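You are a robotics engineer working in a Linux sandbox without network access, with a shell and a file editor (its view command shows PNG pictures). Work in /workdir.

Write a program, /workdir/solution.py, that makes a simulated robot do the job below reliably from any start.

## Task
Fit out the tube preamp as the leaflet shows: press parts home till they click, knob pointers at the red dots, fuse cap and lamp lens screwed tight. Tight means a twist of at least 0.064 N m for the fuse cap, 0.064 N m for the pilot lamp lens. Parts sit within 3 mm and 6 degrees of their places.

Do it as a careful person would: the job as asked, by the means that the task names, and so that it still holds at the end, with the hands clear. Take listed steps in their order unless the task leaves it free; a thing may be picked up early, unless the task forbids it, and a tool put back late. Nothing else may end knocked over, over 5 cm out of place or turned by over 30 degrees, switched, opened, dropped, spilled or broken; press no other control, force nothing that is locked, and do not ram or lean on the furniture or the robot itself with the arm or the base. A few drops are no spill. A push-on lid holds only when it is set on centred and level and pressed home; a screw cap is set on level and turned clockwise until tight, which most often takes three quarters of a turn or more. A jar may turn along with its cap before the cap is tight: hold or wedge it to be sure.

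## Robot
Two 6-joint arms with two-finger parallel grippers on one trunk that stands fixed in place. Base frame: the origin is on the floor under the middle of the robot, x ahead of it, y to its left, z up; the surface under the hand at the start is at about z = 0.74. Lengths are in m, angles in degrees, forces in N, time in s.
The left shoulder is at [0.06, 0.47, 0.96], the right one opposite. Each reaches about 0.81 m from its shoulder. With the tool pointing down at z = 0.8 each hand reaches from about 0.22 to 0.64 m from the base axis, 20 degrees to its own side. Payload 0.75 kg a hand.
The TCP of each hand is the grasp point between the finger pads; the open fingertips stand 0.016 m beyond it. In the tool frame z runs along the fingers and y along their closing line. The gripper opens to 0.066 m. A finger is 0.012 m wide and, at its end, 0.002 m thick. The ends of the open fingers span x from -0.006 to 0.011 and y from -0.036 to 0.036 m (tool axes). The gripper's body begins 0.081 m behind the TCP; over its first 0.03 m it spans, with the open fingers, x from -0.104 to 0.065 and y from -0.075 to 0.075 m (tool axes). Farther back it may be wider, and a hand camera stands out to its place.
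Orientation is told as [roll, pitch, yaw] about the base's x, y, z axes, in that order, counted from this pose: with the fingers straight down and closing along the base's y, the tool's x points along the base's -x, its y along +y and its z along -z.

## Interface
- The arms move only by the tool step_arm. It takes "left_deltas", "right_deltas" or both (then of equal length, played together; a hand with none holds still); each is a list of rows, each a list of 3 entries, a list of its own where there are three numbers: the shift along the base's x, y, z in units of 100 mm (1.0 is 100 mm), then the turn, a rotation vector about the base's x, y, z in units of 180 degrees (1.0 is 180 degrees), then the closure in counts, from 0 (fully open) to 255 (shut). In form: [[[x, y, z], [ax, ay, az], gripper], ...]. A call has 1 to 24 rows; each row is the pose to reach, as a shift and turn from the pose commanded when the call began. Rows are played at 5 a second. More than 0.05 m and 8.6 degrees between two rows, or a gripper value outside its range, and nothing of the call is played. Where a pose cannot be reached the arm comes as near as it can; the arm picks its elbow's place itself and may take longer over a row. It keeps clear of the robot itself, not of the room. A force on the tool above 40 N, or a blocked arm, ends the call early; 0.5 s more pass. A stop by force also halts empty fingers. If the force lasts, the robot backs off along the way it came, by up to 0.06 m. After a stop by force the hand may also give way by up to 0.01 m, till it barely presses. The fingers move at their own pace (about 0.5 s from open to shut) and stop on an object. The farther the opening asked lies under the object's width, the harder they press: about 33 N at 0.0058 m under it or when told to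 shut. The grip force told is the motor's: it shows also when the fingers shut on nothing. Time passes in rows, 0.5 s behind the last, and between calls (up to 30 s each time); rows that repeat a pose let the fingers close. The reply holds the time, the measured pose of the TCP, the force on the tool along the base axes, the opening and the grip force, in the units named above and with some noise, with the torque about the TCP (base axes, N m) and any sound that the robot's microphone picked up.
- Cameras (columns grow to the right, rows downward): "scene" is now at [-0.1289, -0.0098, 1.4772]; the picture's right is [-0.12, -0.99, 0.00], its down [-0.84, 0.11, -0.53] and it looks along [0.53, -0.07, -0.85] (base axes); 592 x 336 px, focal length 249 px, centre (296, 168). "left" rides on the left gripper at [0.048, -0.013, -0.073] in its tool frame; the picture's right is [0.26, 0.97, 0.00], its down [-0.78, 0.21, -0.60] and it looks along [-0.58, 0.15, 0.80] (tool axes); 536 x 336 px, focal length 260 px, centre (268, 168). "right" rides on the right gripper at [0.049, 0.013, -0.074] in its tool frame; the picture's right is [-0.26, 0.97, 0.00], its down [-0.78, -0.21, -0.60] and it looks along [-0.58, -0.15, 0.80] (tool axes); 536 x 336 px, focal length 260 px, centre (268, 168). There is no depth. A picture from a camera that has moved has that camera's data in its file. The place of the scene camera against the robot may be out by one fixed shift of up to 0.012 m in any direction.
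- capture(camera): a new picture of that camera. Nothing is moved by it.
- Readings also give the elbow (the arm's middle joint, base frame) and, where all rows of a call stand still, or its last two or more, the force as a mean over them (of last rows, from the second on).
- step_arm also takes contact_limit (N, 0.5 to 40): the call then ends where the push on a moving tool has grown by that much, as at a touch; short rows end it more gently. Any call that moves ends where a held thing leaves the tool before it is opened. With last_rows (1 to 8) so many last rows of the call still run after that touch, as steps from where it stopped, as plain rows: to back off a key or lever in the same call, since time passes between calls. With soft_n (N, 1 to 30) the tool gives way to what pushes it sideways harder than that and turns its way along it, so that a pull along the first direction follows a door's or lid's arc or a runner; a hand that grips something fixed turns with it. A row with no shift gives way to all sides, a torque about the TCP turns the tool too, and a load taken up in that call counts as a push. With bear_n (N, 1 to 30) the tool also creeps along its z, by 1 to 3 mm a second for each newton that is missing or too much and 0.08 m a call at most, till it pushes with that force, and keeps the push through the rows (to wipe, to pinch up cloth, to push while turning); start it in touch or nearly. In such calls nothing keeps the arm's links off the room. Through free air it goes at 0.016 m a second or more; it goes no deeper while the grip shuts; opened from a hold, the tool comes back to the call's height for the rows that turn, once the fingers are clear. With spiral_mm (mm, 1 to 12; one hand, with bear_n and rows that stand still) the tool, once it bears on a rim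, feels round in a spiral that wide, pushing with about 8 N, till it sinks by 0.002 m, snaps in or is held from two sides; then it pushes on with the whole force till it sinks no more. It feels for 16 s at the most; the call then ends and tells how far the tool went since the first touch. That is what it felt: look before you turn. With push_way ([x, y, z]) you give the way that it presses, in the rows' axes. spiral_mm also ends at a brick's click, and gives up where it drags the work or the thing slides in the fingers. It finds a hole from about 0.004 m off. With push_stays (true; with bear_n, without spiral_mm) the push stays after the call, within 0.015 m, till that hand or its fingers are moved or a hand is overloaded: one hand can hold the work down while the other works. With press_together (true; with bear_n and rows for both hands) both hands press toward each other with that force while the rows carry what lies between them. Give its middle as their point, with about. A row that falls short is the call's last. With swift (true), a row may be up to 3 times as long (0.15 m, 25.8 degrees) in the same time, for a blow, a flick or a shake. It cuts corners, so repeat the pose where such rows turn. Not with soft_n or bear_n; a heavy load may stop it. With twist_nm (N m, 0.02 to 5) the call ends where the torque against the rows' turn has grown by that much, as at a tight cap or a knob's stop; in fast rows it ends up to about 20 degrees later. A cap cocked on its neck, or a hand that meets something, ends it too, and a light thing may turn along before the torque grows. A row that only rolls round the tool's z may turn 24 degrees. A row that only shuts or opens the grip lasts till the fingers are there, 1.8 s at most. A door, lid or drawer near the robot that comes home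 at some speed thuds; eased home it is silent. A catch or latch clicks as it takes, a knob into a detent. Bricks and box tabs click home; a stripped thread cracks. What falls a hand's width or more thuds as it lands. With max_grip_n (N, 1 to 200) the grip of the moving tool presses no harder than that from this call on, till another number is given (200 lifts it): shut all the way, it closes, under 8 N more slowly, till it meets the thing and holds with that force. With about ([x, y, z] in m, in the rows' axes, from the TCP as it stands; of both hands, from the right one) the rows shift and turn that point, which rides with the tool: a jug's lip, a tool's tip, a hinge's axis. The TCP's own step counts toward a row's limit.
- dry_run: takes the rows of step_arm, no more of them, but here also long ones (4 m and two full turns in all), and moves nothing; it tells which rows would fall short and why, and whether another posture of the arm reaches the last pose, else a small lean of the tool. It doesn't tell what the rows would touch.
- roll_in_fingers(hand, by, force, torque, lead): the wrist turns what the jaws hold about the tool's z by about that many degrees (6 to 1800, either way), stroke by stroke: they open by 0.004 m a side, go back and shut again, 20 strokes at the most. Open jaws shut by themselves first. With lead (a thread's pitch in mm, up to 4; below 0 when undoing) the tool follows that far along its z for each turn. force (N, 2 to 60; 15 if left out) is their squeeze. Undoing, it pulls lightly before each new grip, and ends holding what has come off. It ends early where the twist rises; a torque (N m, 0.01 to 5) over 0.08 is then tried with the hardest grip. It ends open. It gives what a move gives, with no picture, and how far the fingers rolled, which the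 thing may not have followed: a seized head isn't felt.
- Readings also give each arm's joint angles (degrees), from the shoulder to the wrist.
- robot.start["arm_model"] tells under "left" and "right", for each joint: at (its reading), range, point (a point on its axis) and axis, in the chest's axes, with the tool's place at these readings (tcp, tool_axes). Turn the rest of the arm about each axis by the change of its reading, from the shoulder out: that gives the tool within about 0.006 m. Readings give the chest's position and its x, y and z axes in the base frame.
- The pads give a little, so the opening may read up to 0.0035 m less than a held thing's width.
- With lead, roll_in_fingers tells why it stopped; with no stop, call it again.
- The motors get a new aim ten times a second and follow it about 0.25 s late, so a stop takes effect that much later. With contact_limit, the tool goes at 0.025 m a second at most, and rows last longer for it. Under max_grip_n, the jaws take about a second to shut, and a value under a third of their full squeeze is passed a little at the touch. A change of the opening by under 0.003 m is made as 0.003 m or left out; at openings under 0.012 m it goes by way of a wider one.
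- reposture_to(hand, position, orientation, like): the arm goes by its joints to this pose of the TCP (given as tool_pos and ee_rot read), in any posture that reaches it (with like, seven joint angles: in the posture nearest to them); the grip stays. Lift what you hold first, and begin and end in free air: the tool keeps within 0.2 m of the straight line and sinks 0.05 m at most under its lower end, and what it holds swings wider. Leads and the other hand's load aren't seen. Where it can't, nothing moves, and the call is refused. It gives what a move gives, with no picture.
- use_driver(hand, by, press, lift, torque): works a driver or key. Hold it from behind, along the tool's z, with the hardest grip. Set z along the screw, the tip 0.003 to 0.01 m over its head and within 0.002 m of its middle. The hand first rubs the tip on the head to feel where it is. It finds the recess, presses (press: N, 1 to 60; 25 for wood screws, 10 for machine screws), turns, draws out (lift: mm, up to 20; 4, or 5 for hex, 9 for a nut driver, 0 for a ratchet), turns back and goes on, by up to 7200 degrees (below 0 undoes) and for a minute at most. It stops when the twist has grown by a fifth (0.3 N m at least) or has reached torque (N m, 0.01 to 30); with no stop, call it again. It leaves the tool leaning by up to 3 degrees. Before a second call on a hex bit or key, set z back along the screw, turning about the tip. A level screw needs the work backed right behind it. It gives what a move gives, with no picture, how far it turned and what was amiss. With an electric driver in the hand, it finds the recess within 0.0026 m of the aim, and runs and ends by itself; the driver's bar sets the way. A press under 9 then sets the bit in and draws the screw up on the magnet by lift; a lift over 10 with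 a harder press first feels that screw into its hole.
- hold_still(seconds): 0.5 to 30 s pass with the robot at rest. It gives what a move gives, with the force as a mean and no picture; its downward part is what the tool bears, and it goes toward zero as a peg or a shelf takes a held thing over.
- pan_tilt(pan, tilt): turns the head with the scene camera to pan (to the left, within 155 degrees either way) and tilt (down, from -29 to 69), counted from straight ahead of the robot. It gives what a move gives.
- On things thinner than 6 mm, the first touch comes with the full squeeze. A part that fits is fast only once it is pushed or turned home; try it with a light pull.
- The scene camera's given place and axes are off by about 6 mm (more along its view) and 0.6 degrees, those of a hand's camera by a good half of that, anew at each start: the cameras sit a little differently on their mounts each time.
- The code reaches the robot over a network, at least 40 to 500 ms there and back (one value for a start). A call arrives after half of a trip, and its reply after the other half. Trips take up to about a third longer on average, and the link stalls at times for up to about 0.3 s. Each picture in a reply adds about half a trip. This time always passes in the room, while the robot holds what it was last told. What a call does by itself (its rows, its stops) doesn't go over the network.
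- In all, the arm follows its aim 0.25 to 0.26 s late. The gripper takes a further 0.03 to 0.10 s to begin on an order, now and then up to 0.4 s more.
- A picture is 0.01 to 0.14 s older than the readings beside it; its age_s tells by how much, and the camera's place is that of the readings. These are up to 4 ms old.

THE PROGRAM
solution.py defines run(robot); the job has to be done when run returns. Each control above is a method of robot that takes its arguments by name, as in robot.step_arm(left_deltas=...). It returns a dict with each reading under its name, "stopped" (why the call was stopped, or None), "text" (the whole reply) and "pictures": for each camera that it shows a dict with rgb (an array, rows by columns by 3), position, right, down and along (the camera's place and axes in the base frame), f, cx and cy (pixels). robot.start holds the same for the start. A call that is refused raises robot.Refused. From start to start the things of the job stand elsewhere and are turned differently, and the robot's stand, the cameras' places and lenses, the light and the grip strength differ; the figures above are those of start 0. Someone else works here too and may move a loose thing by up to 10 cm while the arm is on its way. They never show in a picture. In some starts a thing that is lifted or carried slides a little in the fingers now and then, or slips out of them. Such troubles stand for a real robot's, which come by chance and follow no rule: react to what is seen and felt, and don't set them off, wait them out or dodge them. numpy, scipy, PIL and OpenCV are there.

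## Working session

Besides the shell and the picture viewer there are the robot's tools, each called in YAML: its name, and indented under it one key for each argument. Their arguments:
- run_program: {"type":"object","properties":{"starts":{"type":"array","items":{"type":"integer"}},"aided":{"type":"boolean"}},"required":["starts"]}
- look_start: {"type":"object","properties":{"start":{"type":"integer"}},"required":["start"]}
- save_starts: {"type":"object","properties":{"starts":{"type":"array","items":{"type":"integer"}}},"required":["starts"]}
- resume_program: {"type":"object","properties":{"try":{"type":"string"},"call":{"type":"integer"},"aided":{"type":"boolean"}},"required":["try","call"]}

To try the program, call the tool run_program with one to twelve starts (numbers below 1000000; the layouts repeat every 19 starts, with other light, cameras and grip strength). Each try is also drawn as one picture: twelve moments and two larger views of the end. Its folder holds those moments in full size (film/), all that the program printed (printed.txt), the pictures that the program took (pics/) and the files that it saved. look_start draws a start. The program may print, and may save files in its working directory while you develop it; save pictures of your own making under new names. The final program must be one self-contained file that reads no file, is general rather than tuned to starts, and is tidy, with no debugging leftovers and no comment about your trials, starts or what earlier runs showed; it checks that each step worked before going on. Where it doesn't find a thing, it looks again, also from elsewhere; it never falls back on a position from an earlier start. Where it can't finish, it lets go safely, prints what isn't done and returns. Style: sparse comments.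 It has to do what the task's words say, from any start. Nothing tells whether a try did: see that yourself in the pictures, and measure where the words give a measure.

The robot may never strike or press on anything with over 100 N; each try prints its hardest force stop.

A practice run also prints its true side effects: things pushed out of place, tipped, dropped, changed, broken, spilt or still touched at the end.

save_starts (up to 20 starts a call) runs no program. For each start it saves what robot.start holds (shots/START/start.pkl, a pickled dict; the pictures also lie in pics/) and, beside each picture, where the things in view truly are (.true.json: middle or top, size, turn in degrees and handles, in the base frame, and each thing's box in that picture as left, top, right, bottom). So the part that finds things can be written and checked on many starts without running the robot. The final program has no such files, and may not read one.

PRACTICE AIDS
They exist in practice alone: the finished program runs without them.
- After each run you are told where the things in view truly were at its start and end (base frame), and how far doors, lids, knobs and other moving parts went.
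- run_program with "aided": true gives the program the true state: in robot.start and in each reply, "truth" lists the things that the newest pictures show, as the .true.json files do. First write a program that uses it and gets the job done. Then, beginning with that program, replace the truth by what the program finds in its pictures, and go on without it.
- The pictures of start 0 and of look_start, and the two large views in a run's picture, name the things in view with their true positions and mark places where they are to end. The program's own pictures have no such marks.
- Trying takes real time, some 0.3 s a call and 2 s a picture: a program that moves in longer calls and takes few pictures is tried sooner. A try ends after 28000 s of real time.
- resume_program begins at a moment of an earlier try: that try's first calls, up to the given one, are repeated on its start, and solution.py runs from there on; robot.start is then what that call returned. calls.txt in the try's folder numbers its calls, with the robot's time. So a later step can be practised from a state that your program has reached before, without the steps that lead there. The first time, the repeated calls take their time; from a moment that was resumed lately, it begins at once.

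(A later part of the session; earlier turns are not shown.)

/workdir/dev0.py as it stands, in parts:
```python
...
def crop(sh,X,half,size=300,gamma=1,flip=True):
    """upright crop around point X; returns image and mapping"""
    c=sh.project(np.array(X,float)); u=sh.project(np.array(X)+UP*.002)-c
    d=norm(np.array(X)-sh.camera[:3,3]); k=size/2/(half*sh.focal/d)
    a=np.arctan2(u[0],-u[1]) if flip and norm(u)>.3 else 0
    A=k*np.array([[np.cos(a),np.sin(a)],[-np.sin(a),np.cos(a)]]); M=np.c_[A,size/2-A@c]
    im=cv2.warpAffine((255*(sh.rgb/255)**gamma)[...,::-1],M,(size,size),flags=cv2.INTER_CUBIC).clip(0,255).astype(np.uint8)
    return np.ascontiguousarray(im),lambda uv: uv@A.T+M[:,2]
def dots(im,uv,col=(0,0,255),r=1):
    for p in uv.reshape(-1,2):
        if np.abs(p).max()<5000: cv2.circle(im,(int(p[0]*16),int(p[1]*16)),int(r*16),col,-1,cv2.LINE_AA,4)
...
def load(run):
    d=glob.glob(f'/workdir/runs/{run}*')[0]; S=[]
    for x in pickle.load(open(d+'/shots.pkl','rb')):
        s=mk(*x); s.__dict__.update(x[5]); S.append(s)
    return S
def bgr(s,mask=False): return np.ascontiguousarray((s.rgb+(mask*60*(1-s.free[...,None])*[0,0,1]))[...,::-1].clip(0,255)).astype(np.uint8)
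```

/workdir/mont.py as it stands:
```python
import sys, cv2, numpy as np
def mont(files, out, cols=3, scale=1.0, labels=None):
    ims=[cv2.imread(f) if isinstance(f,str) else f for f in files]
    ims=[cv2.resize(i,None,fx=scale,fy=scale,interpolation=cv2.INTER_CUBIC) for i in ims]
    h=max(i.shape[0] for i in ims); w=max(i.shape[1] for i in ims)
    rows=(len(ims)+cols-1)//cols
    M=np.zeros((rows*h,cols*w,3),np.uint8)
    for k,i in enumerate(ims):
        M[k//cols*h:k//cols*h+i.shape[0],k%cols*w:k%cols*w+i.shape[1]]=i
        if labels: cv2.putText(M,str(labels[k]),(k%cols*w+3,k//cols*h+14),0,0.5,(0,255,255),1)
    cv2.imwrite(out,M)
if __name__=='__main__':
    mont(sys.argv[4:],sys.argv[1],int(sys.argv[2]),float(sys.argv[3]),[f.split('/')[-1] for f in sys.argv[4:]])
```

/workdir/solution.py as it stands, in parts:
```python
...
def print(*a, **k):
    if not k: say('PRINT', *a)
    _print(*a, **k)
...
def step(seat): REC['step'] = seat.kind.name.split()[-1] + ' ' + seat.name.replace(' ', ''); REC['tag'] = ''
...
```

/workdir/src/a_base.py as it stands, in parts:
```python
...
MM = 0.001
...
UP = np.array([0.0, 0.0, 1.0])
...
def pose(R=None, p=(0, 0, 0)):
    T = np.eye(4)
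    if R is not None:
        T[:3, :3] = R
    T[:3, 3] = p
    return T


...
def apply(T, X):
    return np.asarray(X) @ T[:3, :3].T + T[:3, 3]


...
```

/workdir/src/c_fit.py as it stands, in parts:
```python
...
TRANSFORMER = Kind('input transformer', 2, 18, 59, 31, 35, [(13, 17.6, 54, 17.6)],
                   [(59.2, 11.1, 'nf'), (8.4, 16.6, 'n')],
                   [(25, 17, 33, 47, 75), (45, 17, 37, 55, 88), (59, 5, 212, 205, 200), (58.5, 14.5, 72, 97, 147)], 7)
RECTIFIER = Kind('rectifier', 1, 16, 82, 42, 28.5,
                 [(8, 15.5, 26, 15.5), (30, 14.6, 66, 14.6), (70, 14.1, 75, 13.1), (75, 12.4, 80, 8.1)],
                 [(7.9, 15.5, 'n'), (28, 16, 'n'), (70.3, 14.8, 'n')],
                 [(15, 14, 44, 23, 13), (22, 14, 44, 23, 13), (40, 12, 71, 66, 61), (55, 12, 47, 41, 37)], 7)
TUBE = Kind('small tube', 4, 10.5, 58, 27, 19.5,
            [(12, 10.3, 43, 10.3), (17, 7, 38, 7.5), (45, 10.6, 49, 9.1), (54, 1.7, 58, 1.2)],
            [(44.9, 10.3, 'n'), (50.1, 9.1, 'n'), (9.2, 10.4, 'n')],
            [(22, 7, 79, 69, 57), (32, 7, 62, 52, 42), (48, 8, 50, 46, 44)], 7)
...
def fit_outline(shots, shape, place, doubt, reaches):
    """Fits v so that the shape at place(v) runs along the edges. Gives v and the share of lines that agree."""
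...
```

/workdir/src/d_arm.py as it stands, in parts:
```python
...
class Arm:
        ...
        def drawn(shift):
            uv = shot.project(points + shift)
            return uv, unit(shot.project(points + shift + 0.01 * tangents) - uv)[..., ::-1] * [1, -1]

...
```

```bash
cd /workdir && cut -c1-200 runs/014_start5/log.txt | head -50 | cut -c6- | sed 's/bias \[0.0 0.0 0.0\]//; s/  */ /g'
```

```text
rectifier RECTIFIER: move left [149 271 6] h-50 t32 [ 59 -19 50] h-50 t32
rectifier RECTIFIER:pre locate 0.48 0.63 [ 1.6 -1.4 0.0] yaw 0 | err [ 0.8 -1.5 0.0] yaw 0 tilt 0
rectifier RECTIFIER:at locate 0.42 0.77 [-1.4 1.4 0.0] yaw 0 | err [-0.6 -0.1 0.0] yaw 0 tilt 0
rectifier RECTIFIER:at grasp error [ 1.6 -1.7 0.7]
rectifier RECTIFIER:at locate 0.44 0.69 [-0.0 0.0 0.0] yaw 0 | err [-0.6 -0.0 0.0] yaw 0 tilt 0
rectifier RECTIFIER:at grasp error [-0.2 0.4 0.4]
rectifier RECTIFIER:at width 28.2
rectifier RECTIFIER:high load 0.47 0.81 moved [ 0.7 -0.1 0.6 0.2 -1.6 -0.0] | err [ 0.2 1.0 -0.1] yaw 0 tilt 0
rectifier RECTIFIER:hover load 0.50 0.81 moved [ 0.0 -0.0 0.0 -0.0 -0.0 -0.0] | err [-0.6 0.6 -0.6] yaw 0 tilt 2
rectifier RECTIFIER:hover hover error [ 0.5 0.6 0.4 0.1 -0.2 0.3]
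rectifier RECTIFIER:down >> the left tool went since the first touch: [0.0011, -0.0007, -0.0018]
rectifier RECTIFIER:down load 0.49 0.55 moved [-0.5 -0.0 0.2 0.3 1.4 0.0] | err [-0.1 -0.2 -1.4] yaw -2 tilt 3
rectifier RECTIFIER:down entered [ 1.9 -2.6 -1.4] F [ 8.3 -8.4 13.6]
rectifier RECTIFIER:high load 0.45 0.71 moved [-0.5 0.1 -0.5 0.2 0.2 -0.0] | err [-0.2 -0.2 -0.8] yaw -3 tilt 1
rectifier RECTIFIER:hover load 0.48 0.68 moved [-0.1 -0.0 0.1 -0.1 0.3 0.0] | err [-0.1 -1.1 -1.2] yaw -2 tilt 1
rectifier RECTIFIER:hover hover error [-0.3 1.2 -2.2 0.4 0.3 0.3]
rectifier RECTIFIER:hover load 0.50 0.73 moved [ 0.0 0.0 -0.0 -0.1 -0.0 -0.0] | err [ 0.0 -0.7 -0.4] yaw -3 tilt 0
rectifier RECTIFIER:hover hover error [ 0.1 0.3 -1.4 0.0 -0.1 -0.0]
rectifier RECTIFIER:down >> the left tool went since the first touch: [-0.0021, 0.0014, -0.0017]
rectifier RECTIFIER:down load 0.45 0.68 moved [-0.0 0.1 -1.5 0.1 -0.4 0.0] | err [-0.8 0.2 -1.1] yaw -4 tilt 3
rectifier RECTIFIER:down entered [-0.2 -0.3 -1.0] F [-10.5 7.4 12.1]
rectifier RECTIFIER:after inspect 0.49 0.74 [-0.5 0.3 2.5 0.0 -0.0 0.0] | err [-0.6 0.3 1.5] yaw -4 tilt 0
rectifier RECTIFIER:press push 8 [-1.7 0.3 -8.1] [ 2.7 -1.5 13.5]
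rectifier RECTIFIER:press push 16 [-2.3 1.6 -8.4] [ 12.9 -11.0 25.3]
rectifier RECTIFIER:press push 23 [-2.7 2.1 -9.0] [12.2 -9.4 33.0]
rectifier RECTIFIER:press >> stopped in row 3 (left hand): the force on the tool passed its limit at 40 N (the readings are from after the stop);=
rectifier RECTIFIER:press push 29 [-3.4 3.0 -5.8] [-18.0 13.9 -1.6]
transformer INPUT2: move left [ 87 306 -4] h-30 t20 [60 51 40] h-30 t20
transformer INPUT2:pre locate 0.58 0.74 [0.2 0.0 0.0] yaw 0 | err [-0.4 -0.1 0.5] yaw 0 tilt 0
transformer INPUT2:at locate 0.63 0.89 [-0.6 -0.1 0.0] yaw 0 | err [-1.1 -0.2 0.5] yaw 0 tilt 0
transformer INPUT2:at grasp error [ 0.5 0.1 -1.7]
transformer INPUT2:at width 34.8
transformer INPUT2:high load 0.39 0.58 moved [-2.0 0.3 1.4 0.2 -1.1 -0.0] | err [ 1.5 -0.4 -0.0] yaw 0 tilt 1
transformer INPUT2:hover load 0.41 0.58 moved [-0.1 0.0 0.1 0.0 0.2 -0.0] | err [ 2.1 -0.4 -0.4] yaw 0 tilt 1
transformer INPUT2:hover hover error [-0.1 0.7 -4.9 0.0 0.3 0.4]
transformer INPUT2:down >> the left tool went since the first touch: [-0.0028, 0.001, -0.0082]
transformer INPUT2:down load 0.42 0.65 moved [ 0.2 0.0 -3.4 -0.1 -8.3 0.0] | err [ 0.6 -0.9 -1.1] yaw -2 tilt 10
transformer INPUT2:down entered [ 1.9 -1.2 1.8] F [-10.3 7.2 7.3]
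transformer INPUT2:after inspect 0.60 0.81 [-0.9 -0.1 1.4 0.3 0.4 0.0] | err [-0.7 -0.3 -0.1] yaw -5 tilt 0
transformer INPUT2:press push 8 [ 0.3 -0.7 0.8] [-10.7 9.1 9.4]
transformer INPUT2:press >> heard: snap
transformer INPUT2:press push 16 [ 0.4 -0.6 -0.5] [13.8 -9.5 21.8]
transformer INPUT1: move left [ 89 231 -4] h-40 t8 [ 61 116 40] h-40 t8
transformer INPUT1:pre locate 0.51 0.70 [ 0.3 -0.4 0.0] yaw 0 | err [-0.4 -0.4 0.5] yaw 0 tilt 0
transformer INPUT1:at locate 0.46 0.72 [ 0.1 -0.0 0.0] yaw 0 | err [-0.3 -0.4 0.5] yaw 0 tilt 0
transformer INPUT1:at grasp error [ 0.9 -1.3 0.5]
transformer INPUT1:at width 34.8
transformer INPUT1:high load 0.39 0.75 moved [ 0.3 0.1 0.3 0.2 -0.3 -0.0] | err [ 0.6 -0.4 -0.1] yaw 0 tilt 1
transformer INPUT1:hover load 0.42 0.69 moved [-0.1 0.0 0.1 0.1 -0.2 0.0] | err [ 0.7 -0.4 0.9] yaw 0 tilt 1
transformer INPUT1:hover hover error [-0.3 -0.5 -1.6 -0.1 0.0 -0.3]
```

```bash
cd /workdir && ls -l --time-style=full-iso runs/013_start2/printed.txt runs/014_start*/printed.txt runs/014_start*/solution.py; tail -2 runs/014_start5/calls.txt; tail -3 runs/014_start5/log.txt | cut -c1-200; ls runs/014_start5; cat > t3.py <<'E'
from dev0 import *
A=load('014_start2')
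L=[s for s in A if s.step.startswith('rect') and s.tag in('hover','down','after','press')][-4:]+[s for s in A if s.step=='transformer INPUT2' and s.tag in('high','after')][::2]
print([(s.step,s.tag) for s in L])
mont([bgr(s) for s in L],'v/a.png',3,1)
E
python3 t3.py
```

```text
-rw-r--r-- 1 agent agent   932 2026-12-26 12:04:44.487465534 +0000 runs/013_start2/printed.txt
-rw-r--r-- 1 agent agent  2704 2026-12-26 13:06:50.199601706 +0000 runs/014_start2/printed.txt
-rw-r--r-- 1 agent agent 67547 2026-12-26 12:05:29.107868038 +0000 runs/014_start2/solution.py
-rw-r--r-- 1 agent agent   450 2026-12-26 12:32:25.551526245 +0000 runs/014_start5/printed.txt
-rw-r--r-- 1 agent agent 67547 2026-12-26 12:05:26.509352793 +0000 runs/014_start5/solution.py
601 1070.7 s step_arm
602 1070.9 s capture
 694 tube V2:at         locate 0.25 0.43 [-0.0 -0.6  0.0] yaw -24 
 694 tube V2:at         PRINT V2: a small tube is no longer where it was
 873 tube V2:           PRINT GAVE UP no small tube could be fitted at V2
calls.txt
film
film.png
log.txt
pics
printed.txt
solution.py
[('rectifier RECTIFIER', 'hover'), ('rectifier RECTIFIER', 'down'), ('rectifier RECTIFIER', 'after'), ('rectifier RECTIFIER', 'press'), ('transformer INPUT2', 'high'), ('transformer INPUT2', 'after')]
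```

View /workdir/v/a.png

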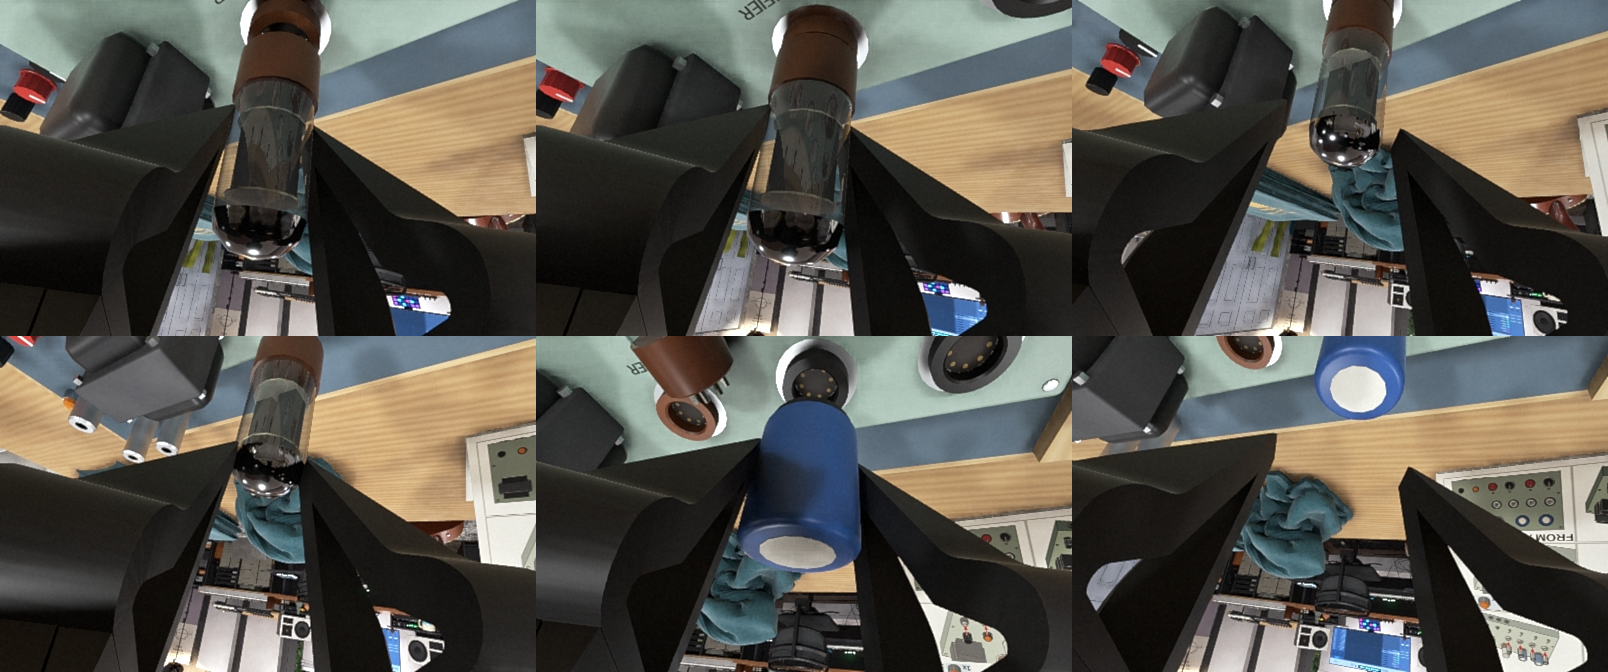

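```bash
cd /workdir && ls -l --time-style=full-iso runs/012_start*/printed.txt runs/012_start*/solution.py | awk '{print $7,$9}'; ls -l --time-style=full-iso runs/014_start2/pics | awk '{print $7,$9}' | grep png | awk 'NR%15==1' | head -30; tail -1 runs/012_start0/calls.txt; free -g | head -2; nproc; python3 - <<'E'
import pickle,numpy as np
L=pickle.load(open('runs/014_start2/log.pkl','rb'))
p=None
for l in L[:260]:
    if p is None or abs(l['w']-p)>.002: print(l['tag'],round(l['w']*1000,1),end=' | ')
    p=l['w']
E
```

```text
11:44:02.576940571 runs/012_start0/printed.txt
11:44:01.836216945 runs/012_start0/solution.py
11:44:02.845083235 runs/012_start10/printed.txt
11:44:02.206577883 runs/012_start10/solution.py
11:44:03.368665194 runs/012_start3/printed.txt
11:44:02.733019992 runs/012_start3/solution.py
11:44:41.242234457 runs/012_start8/printed.txt
11:44:40.703728459 runs/012_start8/solution.py
11:44:02.716706063 runs/012_start9/printed.txt
11:44:02.040114143 runs/012_start9/solution.py
00:00:00.000000000 000_left.png
00:00:00.000000000 042_left.png
00:00:00.000000000 1021_right.png
00:00:00.000000000 1087_left.png
00:00:00.000000000 1161_right.png
00:00:00.000000000 200_left.png
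00:00:00.000000000 288_left.png
00:00:00.000000000 358_left.png
00:00:00.000000000 446_left.png
00:00:00.000000000 522_left.png
00:00:00.000000000 556_left.png
00:00:00.000000000 590_left.png
00:00:00.000000000 623_left.png
00:00:00.000000000 656_left.png
00:00:00.000000000 690_left.png
00:00:00.000000000 722_right.png
00:00:00.000000000 755_right.png
00:00:00.000000000 788_right.png
00:00:00.000000000 821_right.png
00:00:00.000000000 854_right.png
00:00:00.000000000 910_left.png
00:00:00.000000000 993_left.png
74 131.6 s step_arm
               total        used        free      shared  buff/cache   available
Mem:               3           0           3           0           0           3
2
: 66.0 | rectifier RECTIFIER:pre 43.1 | rectifier RECTIFIER:at 28.2 | rectifier RECTIFIER:down 43.1 | rectifier RECTIFIER:press 26.0 | transformer INPUT2:pre 50.2 | transformer INPUT2:at 34.7 | transformer INPUT2:down 49.9 | transformer INPUT1:at 34.7 | transformer INPUT1:down 49.9 | transformer INPUT1:press 11.8 | tube V4:pre 34.7 | tube V4:at 18.9 | tube V4:hover 35.0 | tube V4:hover 66.0 | tube V4:pre 35.0 | tube V4:at 19.2 | tube V4:hover 34.1 | tube V4:hover 66.0 | tube V4:pre 34.1 | tube V4:at 18.0 | 
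```

```bash
cd /workdir && cat > t3.py <<'E'
from sf import *
A=load('014_start2')
def pick(step,tag,n=0): return [s for s in A if s.step==step and s.tag==tag][n]
ims=[]
for s,k,p in ((pick('tube V4','at'),TUBE,(-40,300,-43)),(pick('tube V4','pre'),TUBE,(-40,300,-43)),(pick('rectifier RECTIFIER','at'),RECTIFIER,(153,268,-43)),(pick('transformer INPUT2','at'),TRANSFORMER,(90,305,-43))):
    T=pose(None,np.array(p)*MM); v,sh=fit_outline([s],k.shape,lambda v:pose(None,v)@T,[2*MM]*3,(6,4,3,2)); T=pose(None,v)@T; print(v/MM,sh)
    im,m=crop(s,apply(T,UP*k.height*.62),k.height*.56,820,.6); dots(im,m(k.shape.drawn(s,T[None])[1]),r=1.3); ims.append(im[:,190:630])
mont(ims,'v/a.png',4,1)
E
python3 t3.py
```

```text
[0.91 0.03 1.05] 0.7272727272727273
[ 0.99 -0.12  0.75] 0.7878787878787878
[ 0.99 -0.41  0.54] 0.7142857142857143
[0.24 0.09 1.81] 0.8888888888888888
```

View /workdir/v/a.png

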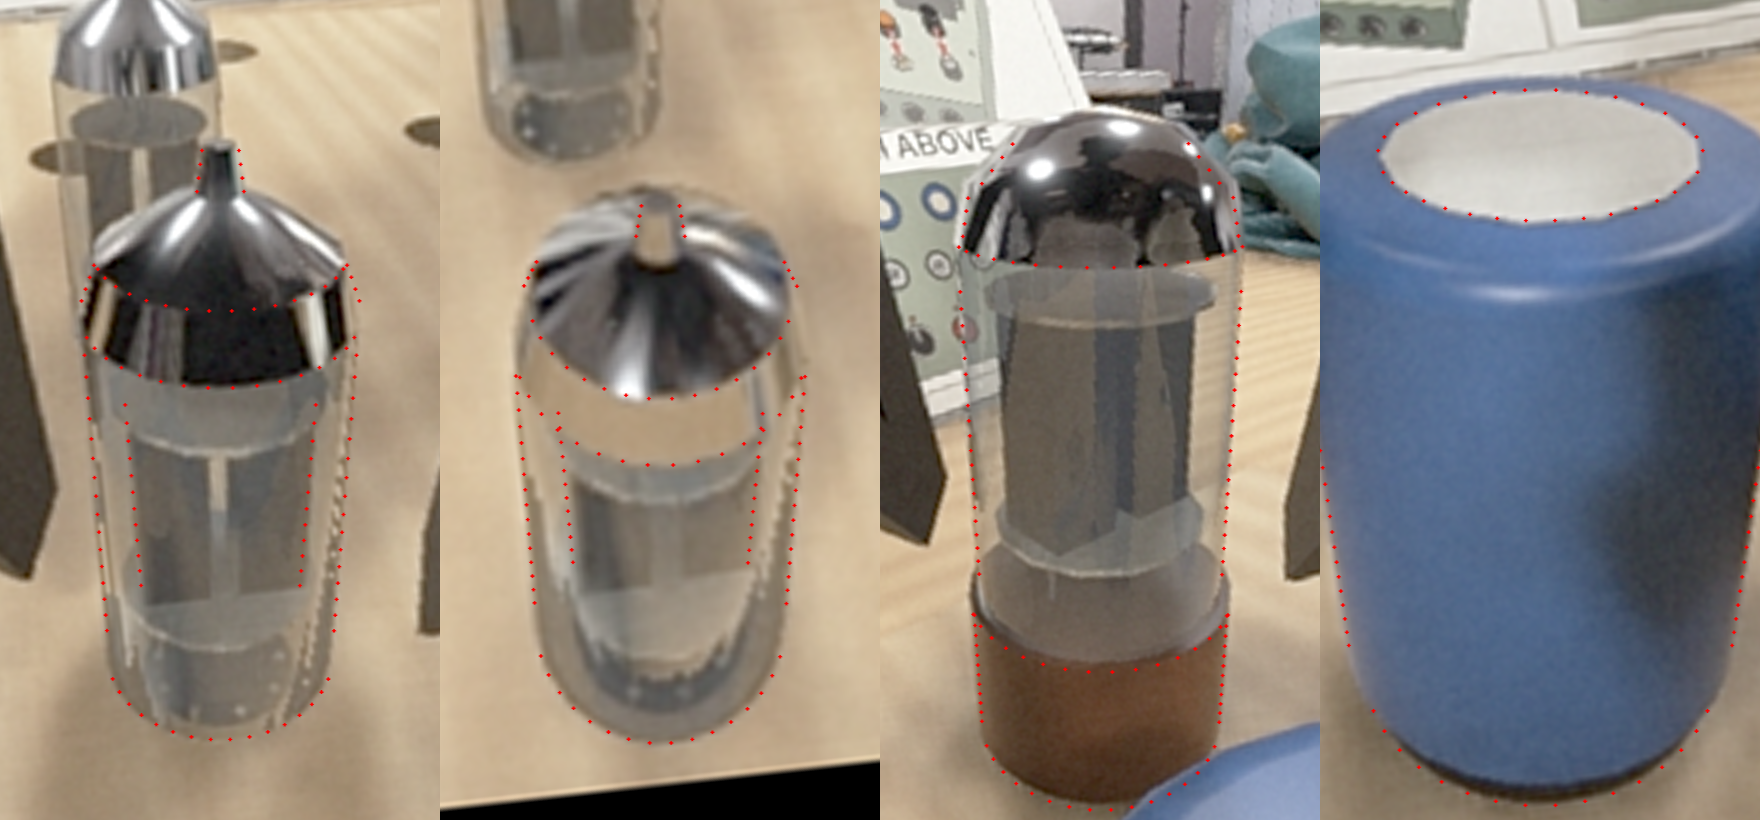

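```bash
cd /workdir; ls; wc -l src/*; cat mk.sh; cat devrec.py; cat src/a_base.py src/b_see.py
```

```text
S5.pkl
SH.pkl
T.pkl
X.pkl
X2.pkl
c1.py
c2.py
cal.pkl
cp.py
design.py
dev0.py
devrec.py
exp1.py
exp2.py
exp3.py
exp4.py
exp5.py
exp6.py
f1.py
f2.py
f3.py
f4.py
fake.py
fg.py
fg2.py
fg3.py
kin.py
lg.py
lg2.py
lib0.py
m1.py
m2.py
m3.py
m4.py
m5.py
mk.sh
mont.py
pics
runs
sf.py
sf2.py
sh1.py
sh2.py
shots
solution.py
src
start0
t.py
t2.py
t3.py
tf.py
v
vis0.py
  136 src/a_base.py
  158 src/b_see.py
  209 src/c_fit.py
  279 src/d_arm.py
   62 src/e_cell.py
  105 src/f_plan.py
  384 src/g_job.py
 1333 total
#!/bin/bash
cd /workdir; cat src/[a-y]_*.py "$@" > solution.py; python3 -c "import ast;ast.parse(open('solution.py').read())"; wc -l solution.py


# ---- dev recorder
import pickle, traceback
np.set_printoptions(precision=1, suppress=True, linewidth=220, floatmode='fixed')
REC = dict(shots=[], tag='', step='', truth=None, t=0, log=[], job=None)
LOG = open('log.txt', 'w')
def say(*a): print('%4.0f %-18s' % (REC['t'], REC['step'] + ':' + REC['tag']), *a, file=LOG, flush=True)
_print = print
def print(*a, **k):
    if not k: say('PRINT', *a)
    _print(*a, **k)
def tag(t): REC['tag'] = t
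def step(seat): REC['step'] = seat.kind.name.split()[-1] + ' ' + seat.name.replace(' ', ''); REC['tag'] = ''
def describe(move): return REC['job'].arm.side + ' ' + ' '.join('%s h%.0f t%.0f' % ((T[:3, 3] / MM).round().astype(int), yaw_of(T[:3, :3] @ TOOL_DOWN), np.arccos(-T[2, 2]) / DEG) for T in move)
_look, _note, _send, _init = Arm.look, Arm.note, Arm.send, Job.__init__
def look(self):
    s = _look(self); j = REC['job']
    REC['shots'].append((s, dict(true=true_frame(self), tag=REC['tag'], step=REC['step'], side=self.side, model=s.camera.copy(), tool=self.tool, width=self.width, t=REC['t'], chassis=self.chassis, truth=REC['truth'],
        held=j.held.copy() if j.load else None, parts=[(p.kind.name, p.pose.copy(), p.seated, p is j.load) for p in j.parts]))); return s
STD = ('time_s', 'left_', 'right_', 'chest', 'head pan', 'left joints', 'right joints', 'stops so', 'picture', 'camera')
def note(self, reply):
    _note(self, reply); REC['t'] = reply['time_s']
    if reply.get('truth') is not None and reply.get('pictures'): REC['truth'] = reply['truth']
    h = ' / '.join(l for l in reply['text'].split('\n') if l.strip() and not l.startswith(STD))
    if h and (self.stopped or reply.get('heard') or not reply.get('pictures')): say('   >>', h.replace('; the commanded pose is now the measured one', ';=').replace('it sank and bears again, or is held from two sides', 'sank')[:300])
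def send(self, aims, **o):
    q0 = self.q; r = _send(self, aims, **o)
    REC['log'].append(dict(side=self.side, tag=REC['step'] + ':' + REC['tag'], t=REC['t'], q0=q0, aims=np.array(aims), q=self.q, drag=self.drag.copy(), trim=self.trim.copy(), F=self.force, M=self.torque, tool=self.tool, w=self.width)); return r
def init(self, robot): REC['job'] = self; _init(self, robot)
Arm.look, Arm.note, Arm.send, Job.__init__ = look, note, send, init
def dump():
    pickle.dump([(s.rgb.astype(np.uint8), s.focal, s.centre, s.camera, s.free > 0, i) for s, i in REC['shots']], open('shots.pkl', 'wb')); pickle.dump(REC['log'], open('log.pkl', 'wb')); pickle.dump(REC.get('extra'), open('extra.pkl', 'wb'))
def true_frame(arm):
    for t in (REC['truth'] or []) + ([] if 'frame' in REC else list(arm.robot.start.get('truth') or [])):
        if 'chassis' in t['name']: REC['frame'] = pose(rot(UP * (t['yaw'] + 90) * DEG), (t['centre'][0], t['centre'][1], .802))
    return REC.get('frame', arm.chassis)
def truth_of(job, kind, T):
    W = true_frame(job.arm); p = apply(T, UP * kind.height / 2); o = []
    for t in REC['truth'] or []:
        c = apply(inv(W), t['centre'])
        if kind.name.split()[-1][:4] in t['name'] and ('shield' in t['name']) == (kind is SHIELD) and norm(c - p) < .025:
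            o.append('| err %s yaw %.0f tilt %s' % ((p - c) / MM, t['yaw'] + 90 - rotvec(W)[2] / DEG, t['tilt']))
    return ' '.join(o)
def final_truth(job):
    job.robot.capture(camera='scene'); _print('end at %.0f s' % REC['t'])
_run = run
def run(robot):
    try: _run(robot)
    except Exception: print(traceback.format_exc())
    finally: dump()
"""Fits out the tube preamp with two arms, guided by the hand cameras."""
from functools import cache
from itertools import combinations, permutations

import cv2
import numpy as np
from scipy.spatial.transform import Rotation

MM = 0.001
DEG = np.pi / 180
UP = np.array([0.0, 0.0, 1.0])
TOOL_DOWN = np.diag([-1.0, 1.0, -1.0])


class Trouble(Exception):
    """The job cannot go on."""


class Mishap(Trouble):
    """A step went wrong and can be tried again."""


# ---------------------------------------------------------------- geometry

def pose(R=None, p=(0, 0, 0)):
    T = np.eye(4)
    if R is not None:
        T[:3, :3] = R
    T[:3, 3] = p
    return T


def inv(T):
    return pose(T[:3, :3].T, -T[:3, :3].T @ T[:3, 3])


def rot(v):
    return cv2.Rodrigues(np.asarray(v, float))[0]


def rotvec(R):
    return Rotation.from_matrix(R[:3, :3]).as_rotvec()


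def screw(v):
    return pose(rot(v[3:6]), v[:3])


def unscrew(T):
    return np.r_[T[:3, 3], rotvec(T)]


def apply(T, X):
    return np.asarray(X) @ T[:3, :3].T + T[:3, 3]


def norm(v):
    return np.linalg.norm(v, axis=-1)


def unit(v):
    return v / np.maximum(norm(v), 1e-12)[..., None]


def raised(T, dz):
    return pose(T[:3, :3], T[:3, 3] + UP * dz)


def leaning(heading, tilt, roll=0.0):
    """Tool axes with the fingers leaning from straight down toward a heading (degrees)."""
    return Rotation.from_euler('ZYZ', [heading, -tilt, roll], degrees=True).as_matrix() @ TOOL_DOWN


def blend(A, B, t):
    return pose(rot(t * rotvec(B @ inv(A))) @ A[:3, :3], A[:3, 3] + t * (B[:3, 3] - A[:3, 3]))


def turn_between(a, b):
    axis = np.cross(a, b)
    return rot(unit(axis) * np.arctan2(norm(axis), a @ b))


def adjust(misfit, doubt, x=None, soft=1.0, rounds=8):
    """Robust least squares for x, which is expected within doubt of zero. Gives x and its information."""
    doubt = np.asarray(doubt, float)
    u = np.zeros(len(doubt)) if x is None else x / doubt
    for _ in range(rounds):
        error = misfit(u * doubt)
        J = np.array([misfit((u + step) * doubt) - error for step in 1e-4 * np.eye(len(u))]).T / 1e-4
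        weighted = J.T / (1 + (error / soft) ** 2)
        information = weighted @ J + np.eye(len(u))
        step = np.linalg.solve(information, -weighted @ error - u)
        u = u + step
        if step @ information @ step < 0.01:
            break
    return u * doubt, information / np.outer(doubt, doubt)


class Chain:
    """Kinematics of one arm."""
    JOINTS = [0, 1, 3, 4, 5, 6]

    def __init__(self, start, side):
        model = start['arm_model'][side]
        chest = pose(np.array(start['chest axes']).T, start['chest position'])
        self.zero = np.radians(model['at'])[self.JOINTS]
        self.limits = np.radians(model['range'])[self.JOINTS] + [DEG, -DEG]
        self.limits[2, 0] = 20 * DEG
        self.points = apply(chest, np.array(model['point'])[self.JOINTS])
        self.axes = unit(np.array(model['axis'])[self.JOINTS] @ chest[:3, :3].T)
        axes = Rotation.from_matrix(np.array(model['tool_axes']).T).as_matrix()
        self.tool = chest @ pose(axes, model['tcp'])

    def forward(self, q, jacobian=False):
        T, points, axes = np.eye(4), [], []
        for point, axis, angle in zip(self.points, self.axes, q - self.zero):
            points.append(T[:3, :3] @ point + T[:3, 3])
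            axes.append(T[:3, :3] @ axis)
            R = rot(axis * angle)
            T = T @ pose(R, point - R @ point)
        T = T @ self.tool
        if not jacobian:
            return T
        return T, np.vstack([np.cross(axes, T[:3, 3] - np.array(points)).T, np.array(axes).T])

    def inverse(self, goal, q, limited=True):
        for _ in range(40):
            T, J = self.forward(q, True)
            error = np.r_[goal[:3, 3] - T[:3, 3], rotvec(goal @ inv(T))]
            if np.abs(error).max() < 2e-6:
                return q
            step = np.linalg.solve(J.T @ J + 1e-6 * np.eye(6), J.T @ error)
            q = q + step * min(1.0, 0.35 / np.abs(step).max())
            if limited:
                q = np.clip(q, *self.limits.T)
        return None


# ---------------------------------------------------------------- pictures

class Shot:
    """A picture with the pose of its camera in the frame of the chassis."""

    def __init__(self, picture, camera):
        self.rgb = np.asarray(picture['rgb'], np.float32)
        self.focal = picture['f']
        self.centre = np.array([picture['cx'], picture['cy']]) - 0.5
        self.size = np.array(self.rgb.shape[1::-1])
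        self.camera = camera
        self.free = np.ones(self.rgb.shape[:2], np.float32)
        self.blurs = {}

    def project(self, X, camera=None):
        camera = self.camera if camera is None else camera
        Y = (X - camera[:3, 3]) @ camera[:3, :3]
        return Y[..., :2] / np.maximum(Y[..., 2:], MM) * self.focal + self.centre

    def ground(self, uv, z=0.0):
        rays = np.c_[(uv - self.centre) / self.focal, np.ones(len(uv))] @ self.camera[:3, :3].T
        return self.camera[:3, 3] + rays * (z - self.camera[2, 3]) / np.minimum(rays[:, 2:], -1e-3)

    def blurred(self, sigma):
        if sigma not in self.blurs:
            self.blurs[sigma] = cv2.GaussianBlur(self.rgb, (0, 0), sigma)
        return self.blurs[sigma]

    def sample(self, uv, image=None, how=cv2.INTER_CUBIC):
        image = self.rgb if image is None else image
        flat = uv.reshape(-1, 2).astype(np.float32)
        grid = np.resize(flat, (len(flat) // 256 + 1, 256, 2))
        values = cv2.remap(image, grid, None, how, borderMode=cv2.BORDER_REPLICATE)
        return values.reshape(-1, *image.shape[2:])[:len(flat)].reshape(uv.shape[:-1] + image.shape[2:])

    def shows(self, uv, margin=1.0):
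        inside = ((uv > margin) & (uv < self.size - 1 - margin)).all(-1)
        return inside & (self.sample(uv, self.free, cv2.INTER_NEAREST) > 0)


def camera_pose(picture):
    axes = np.c_[picture['right'], picture['down'], picture['along']]
    return pose(Rotation.from_matrix(axes).as_matrix(), picture['position'])


# The chassis frame has its origin in the middle of the top plate, x away from the robot.
# Printed marks as x, y and half sizes: four red dots, the dial ticks, then the words.
SHAFTS = (128, 78, 20, -30)
MARKS = MM * np.array(
    [(-40.5, y, 2.8, 2.8) for y in SHAFTS]
    + [(-62 + 20 * np.cos(a * DEG), y + 20 * np.sin(a * DEG), 1.1, 1.1)
       for y in SHAFTS for a in (45, 90, 135, -45, -90, -135)]
    + [(35.29, 116.87, 2.7, 14), (35.29, 51.98, 2.7, 14), (35.35, -21.41, 2.5, 17.1),
       (-19.86, 128.59, 2.9, 4.9), (-19.84, 78.42, 2.9, 4.9), (-19.67, 28.13, 2.9, 4.9),
       (-19.82, -21.88, 2.9, 4.9), (-85.42, 129.05, 2.9, 13.2), (-85.62, 79.77, 2.9, 16.4),
       (-85.35, 20.88, 2.9, 13.1), (-85.6, -28.8, 2.9, 16.4), (-85.09, -83.21, 2.9, 14.7),
       (-85.52, -129.98, 2.9, 16.9)])
MARK_POINTS = np.c_[MARKS[:, :2], np.zeros(len(MARKS))]
DOTS = 28


def mark_centre(shot, camera, mark):
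    """Where the ink of a printed mark is centred in the picture, if it stands free."""
    middle = np.r_[mark[:2], 0]
    pixel = norm(middle - camera[:3, 3]) / shot.focal
    pad, step = max(2.2 * MM, 2.5 * pixel), min(0.6 * pixel, 0.4 * MM)
    x, y = np.meshgrid(*[np.linspace(-h - pad, h + pad, int(2 * (h + pad) / step) + 1) for h in mark[2:]])
    X = np.stack([x, y, 0 * x], -1) + middle
    uv = shot.project(X, camera)
    if not shot.shows(uv).all():
        return None
    green = shot.sample(uv)[..., 1]
    border = np.ones(green.shape, bool)
    border[1:-1, 1:-1] = False
    plane = np.stack([0 * x + 1, x, y], -1)
    paint = plane @ np.linalg.lstsq(plane[border], green[border], rcond=None)[0]
    if paint.min() < 50:
        return None
    ink = 1 - green / paint
    if ink.max() < 0.15 or np.abs(ink[border]).max() > 0.3 * ink.max() + 0.02:
        return None
    weight = np.maximum(ink - 0.15 * ink.max(), 0)
    return shot.project((X * weight[..., None]).sum((0, 1)) / weight.sum(), camera)


def fit_camera(shot, camera, X, uv, doubt, soft=2.0):
    """Camera pose that brings X onto uv, and its information matrix."""
    v, information = adjust(lambda v: (shot.project(X, shot.camera @ screw(v)) - uv).ravel() / 0.25,
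                            np.repeat(doubt, 3), unscrew(inv(shot.camera) @ camera), soft)
    return shot.camera @ screw(v), information


def match_marks(shot, camera, doubt):
    """Number of marks that agree with the refined camera pose, that pose, its information."""
    for _ in range(2):
        centres = [mark_centre(shot, camera, mark) for mark in MARKS]
        seen = [k for k, centre in enumerate(centres) if centre is not None]
        if len(seen) < 3:
            return 0, camera, None
        uv = np.array([centres[k] for k in seen])
        camera, information = fit_camera(shot, camera, MARK_POINTS[seen], uv, doubt)
    return int((norm(shot.project(MARK_POINTS[seen], camera) - uv) < 0.7).sum()), camera, information


def find_marks(shot):
    """As match_marks, for a camera whose pose is known only roughly."""
    doubt = (0.02, 0.15)
    green = shot.rgb[..., 1]
    paint = cv2.morphologyEx(green, cv2.MORPH_CLOSE, np.ones((21, 21), np.uint8))
    inked = (green < 0.78 * paint) & (paint > 110)
    count, labels, stats, uv = cv2.connectedComponentsWithStats(inked.astype(np.uint8))
    r, g, b = (np.bincount(labels.ravel(), shot.rgb[..., k].ravel(), count) for k in range(3))
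    small = stats[:, 2:4].max(1) < 22
    uv, red = uv[small], ((r > 1.5 * g) & (r > 1.5 * b) & (stats[:, 4] > 4))[small]
    spots = shot.ground(uv)[:, :2] @ [1, 1j]
    dots = MARKS[:DOTS, :2] @ [1, 1j]
    unlike = (np.arange(DOTS) < 4)[:, None] != red
    guesses = []
    for i, j in permutations(np.nonzero(red & (abs(spots) < 0.35))[0], 2):
        for a, c in combinations(range(4), 2):
            k = (spots[i] - spots[j]) / (dots[a] - dots[c])
            if 0.7 < abs(k) < 1.4 and abs(np.angle(k)) < 0.4:
                gaps = abs((spots[i] + k * (dots - dots[a]))[:, None] - spots) + unlike
                votes = np.maximum(0, 1 - (gaps.min(1) / (7 * MM)) ** 2).sum()
                guesses.append((votes, gaps.argmin(1), gaps.min(1) < 6 * MM))
    found = [(0, shot.camera, None)]
    for _, nearest, good in sorted(guesses, key=lambda guess: -guess[0])[:4]:
        camera = shot.camera
        for soft, tolerance in ((200, 8), (12, 5), (6, 3), (3, 1.5)):
            if good.sum() >= 5:
                camera, _ = fit_camera(shot, camera, MARK_POINTS[:DOTS][good], uv[nearest[good]], doubt, soft)
                gaps = norm(shot.project(MARK_POINTS[:DOTS], camera)[:, None] - uv) + 99 * unlike
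                nearest, good = gaps.argmin(1), gaps.min(1) < tolerance
        found.append(match_marks(shot, camera, doubt))
    return max(found, key=lambda match: match[0])


def find_chassis(picture, height):
    """Rough pose of the chassis in the base frame, from its mint top and cream panel."""
    shot, cell = Shot(picture, camera_pose(picture)), 4 * MM
    xs, ys = np.arange(0.15, 0.95, cell), np.arange(-0.55, 0.55, cell)
    x, y = np.meshgrid(xs, ys, indexing='ij')
    r, g, b = np.moveaxis(shot.sample(shot.project(np.stack([x, y, 0 * x + height], -1))), -1, 0)
    plan = np.dstack([np.minimum(g, 1.25 * b) / 200, np.clip(4 * (g - r) / (g + 40), -0.6, 0.6)])
    x, y = np.meshgrid(np.arange(-35, 36) * cell, np.arange(-50, 51) * cell, indexing='ij')
    best = (0.0, None)
    for yaw in np.radians(np.arange(-30, 31, 2)):
        u, v = (x * np.cos(yaw) + y * np.sin(yaw)) / MM, (y * np.cos(yaw) - x * np.sin(yaw)) / MM
        model = np.zeros(u.shape + (2,), np.float32) + np.float32([0.45, 0.0])
        model[(abs(u) < 95) & (abs(v) < 160)] = 0.8, 0.45
        model[(abs(u + 61) < 30) & (abs(v) < 156)] = 1.1, -0.05
        model[(abs(u - 62) < 38) & (abs(v + 110) < 40)] = 0.25, 0.0
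        _, score, _, (j, i) = cv2.minMaxLoc(cv2.matchTemplate(np.float32(plan), model, cv2.TM_CCOEFF_NORMED))
        if score > best[0]:
            best = (score, pose(rot(UP * yaw), (xs[i + 35], ys[j + 50], height)))
    return best
```

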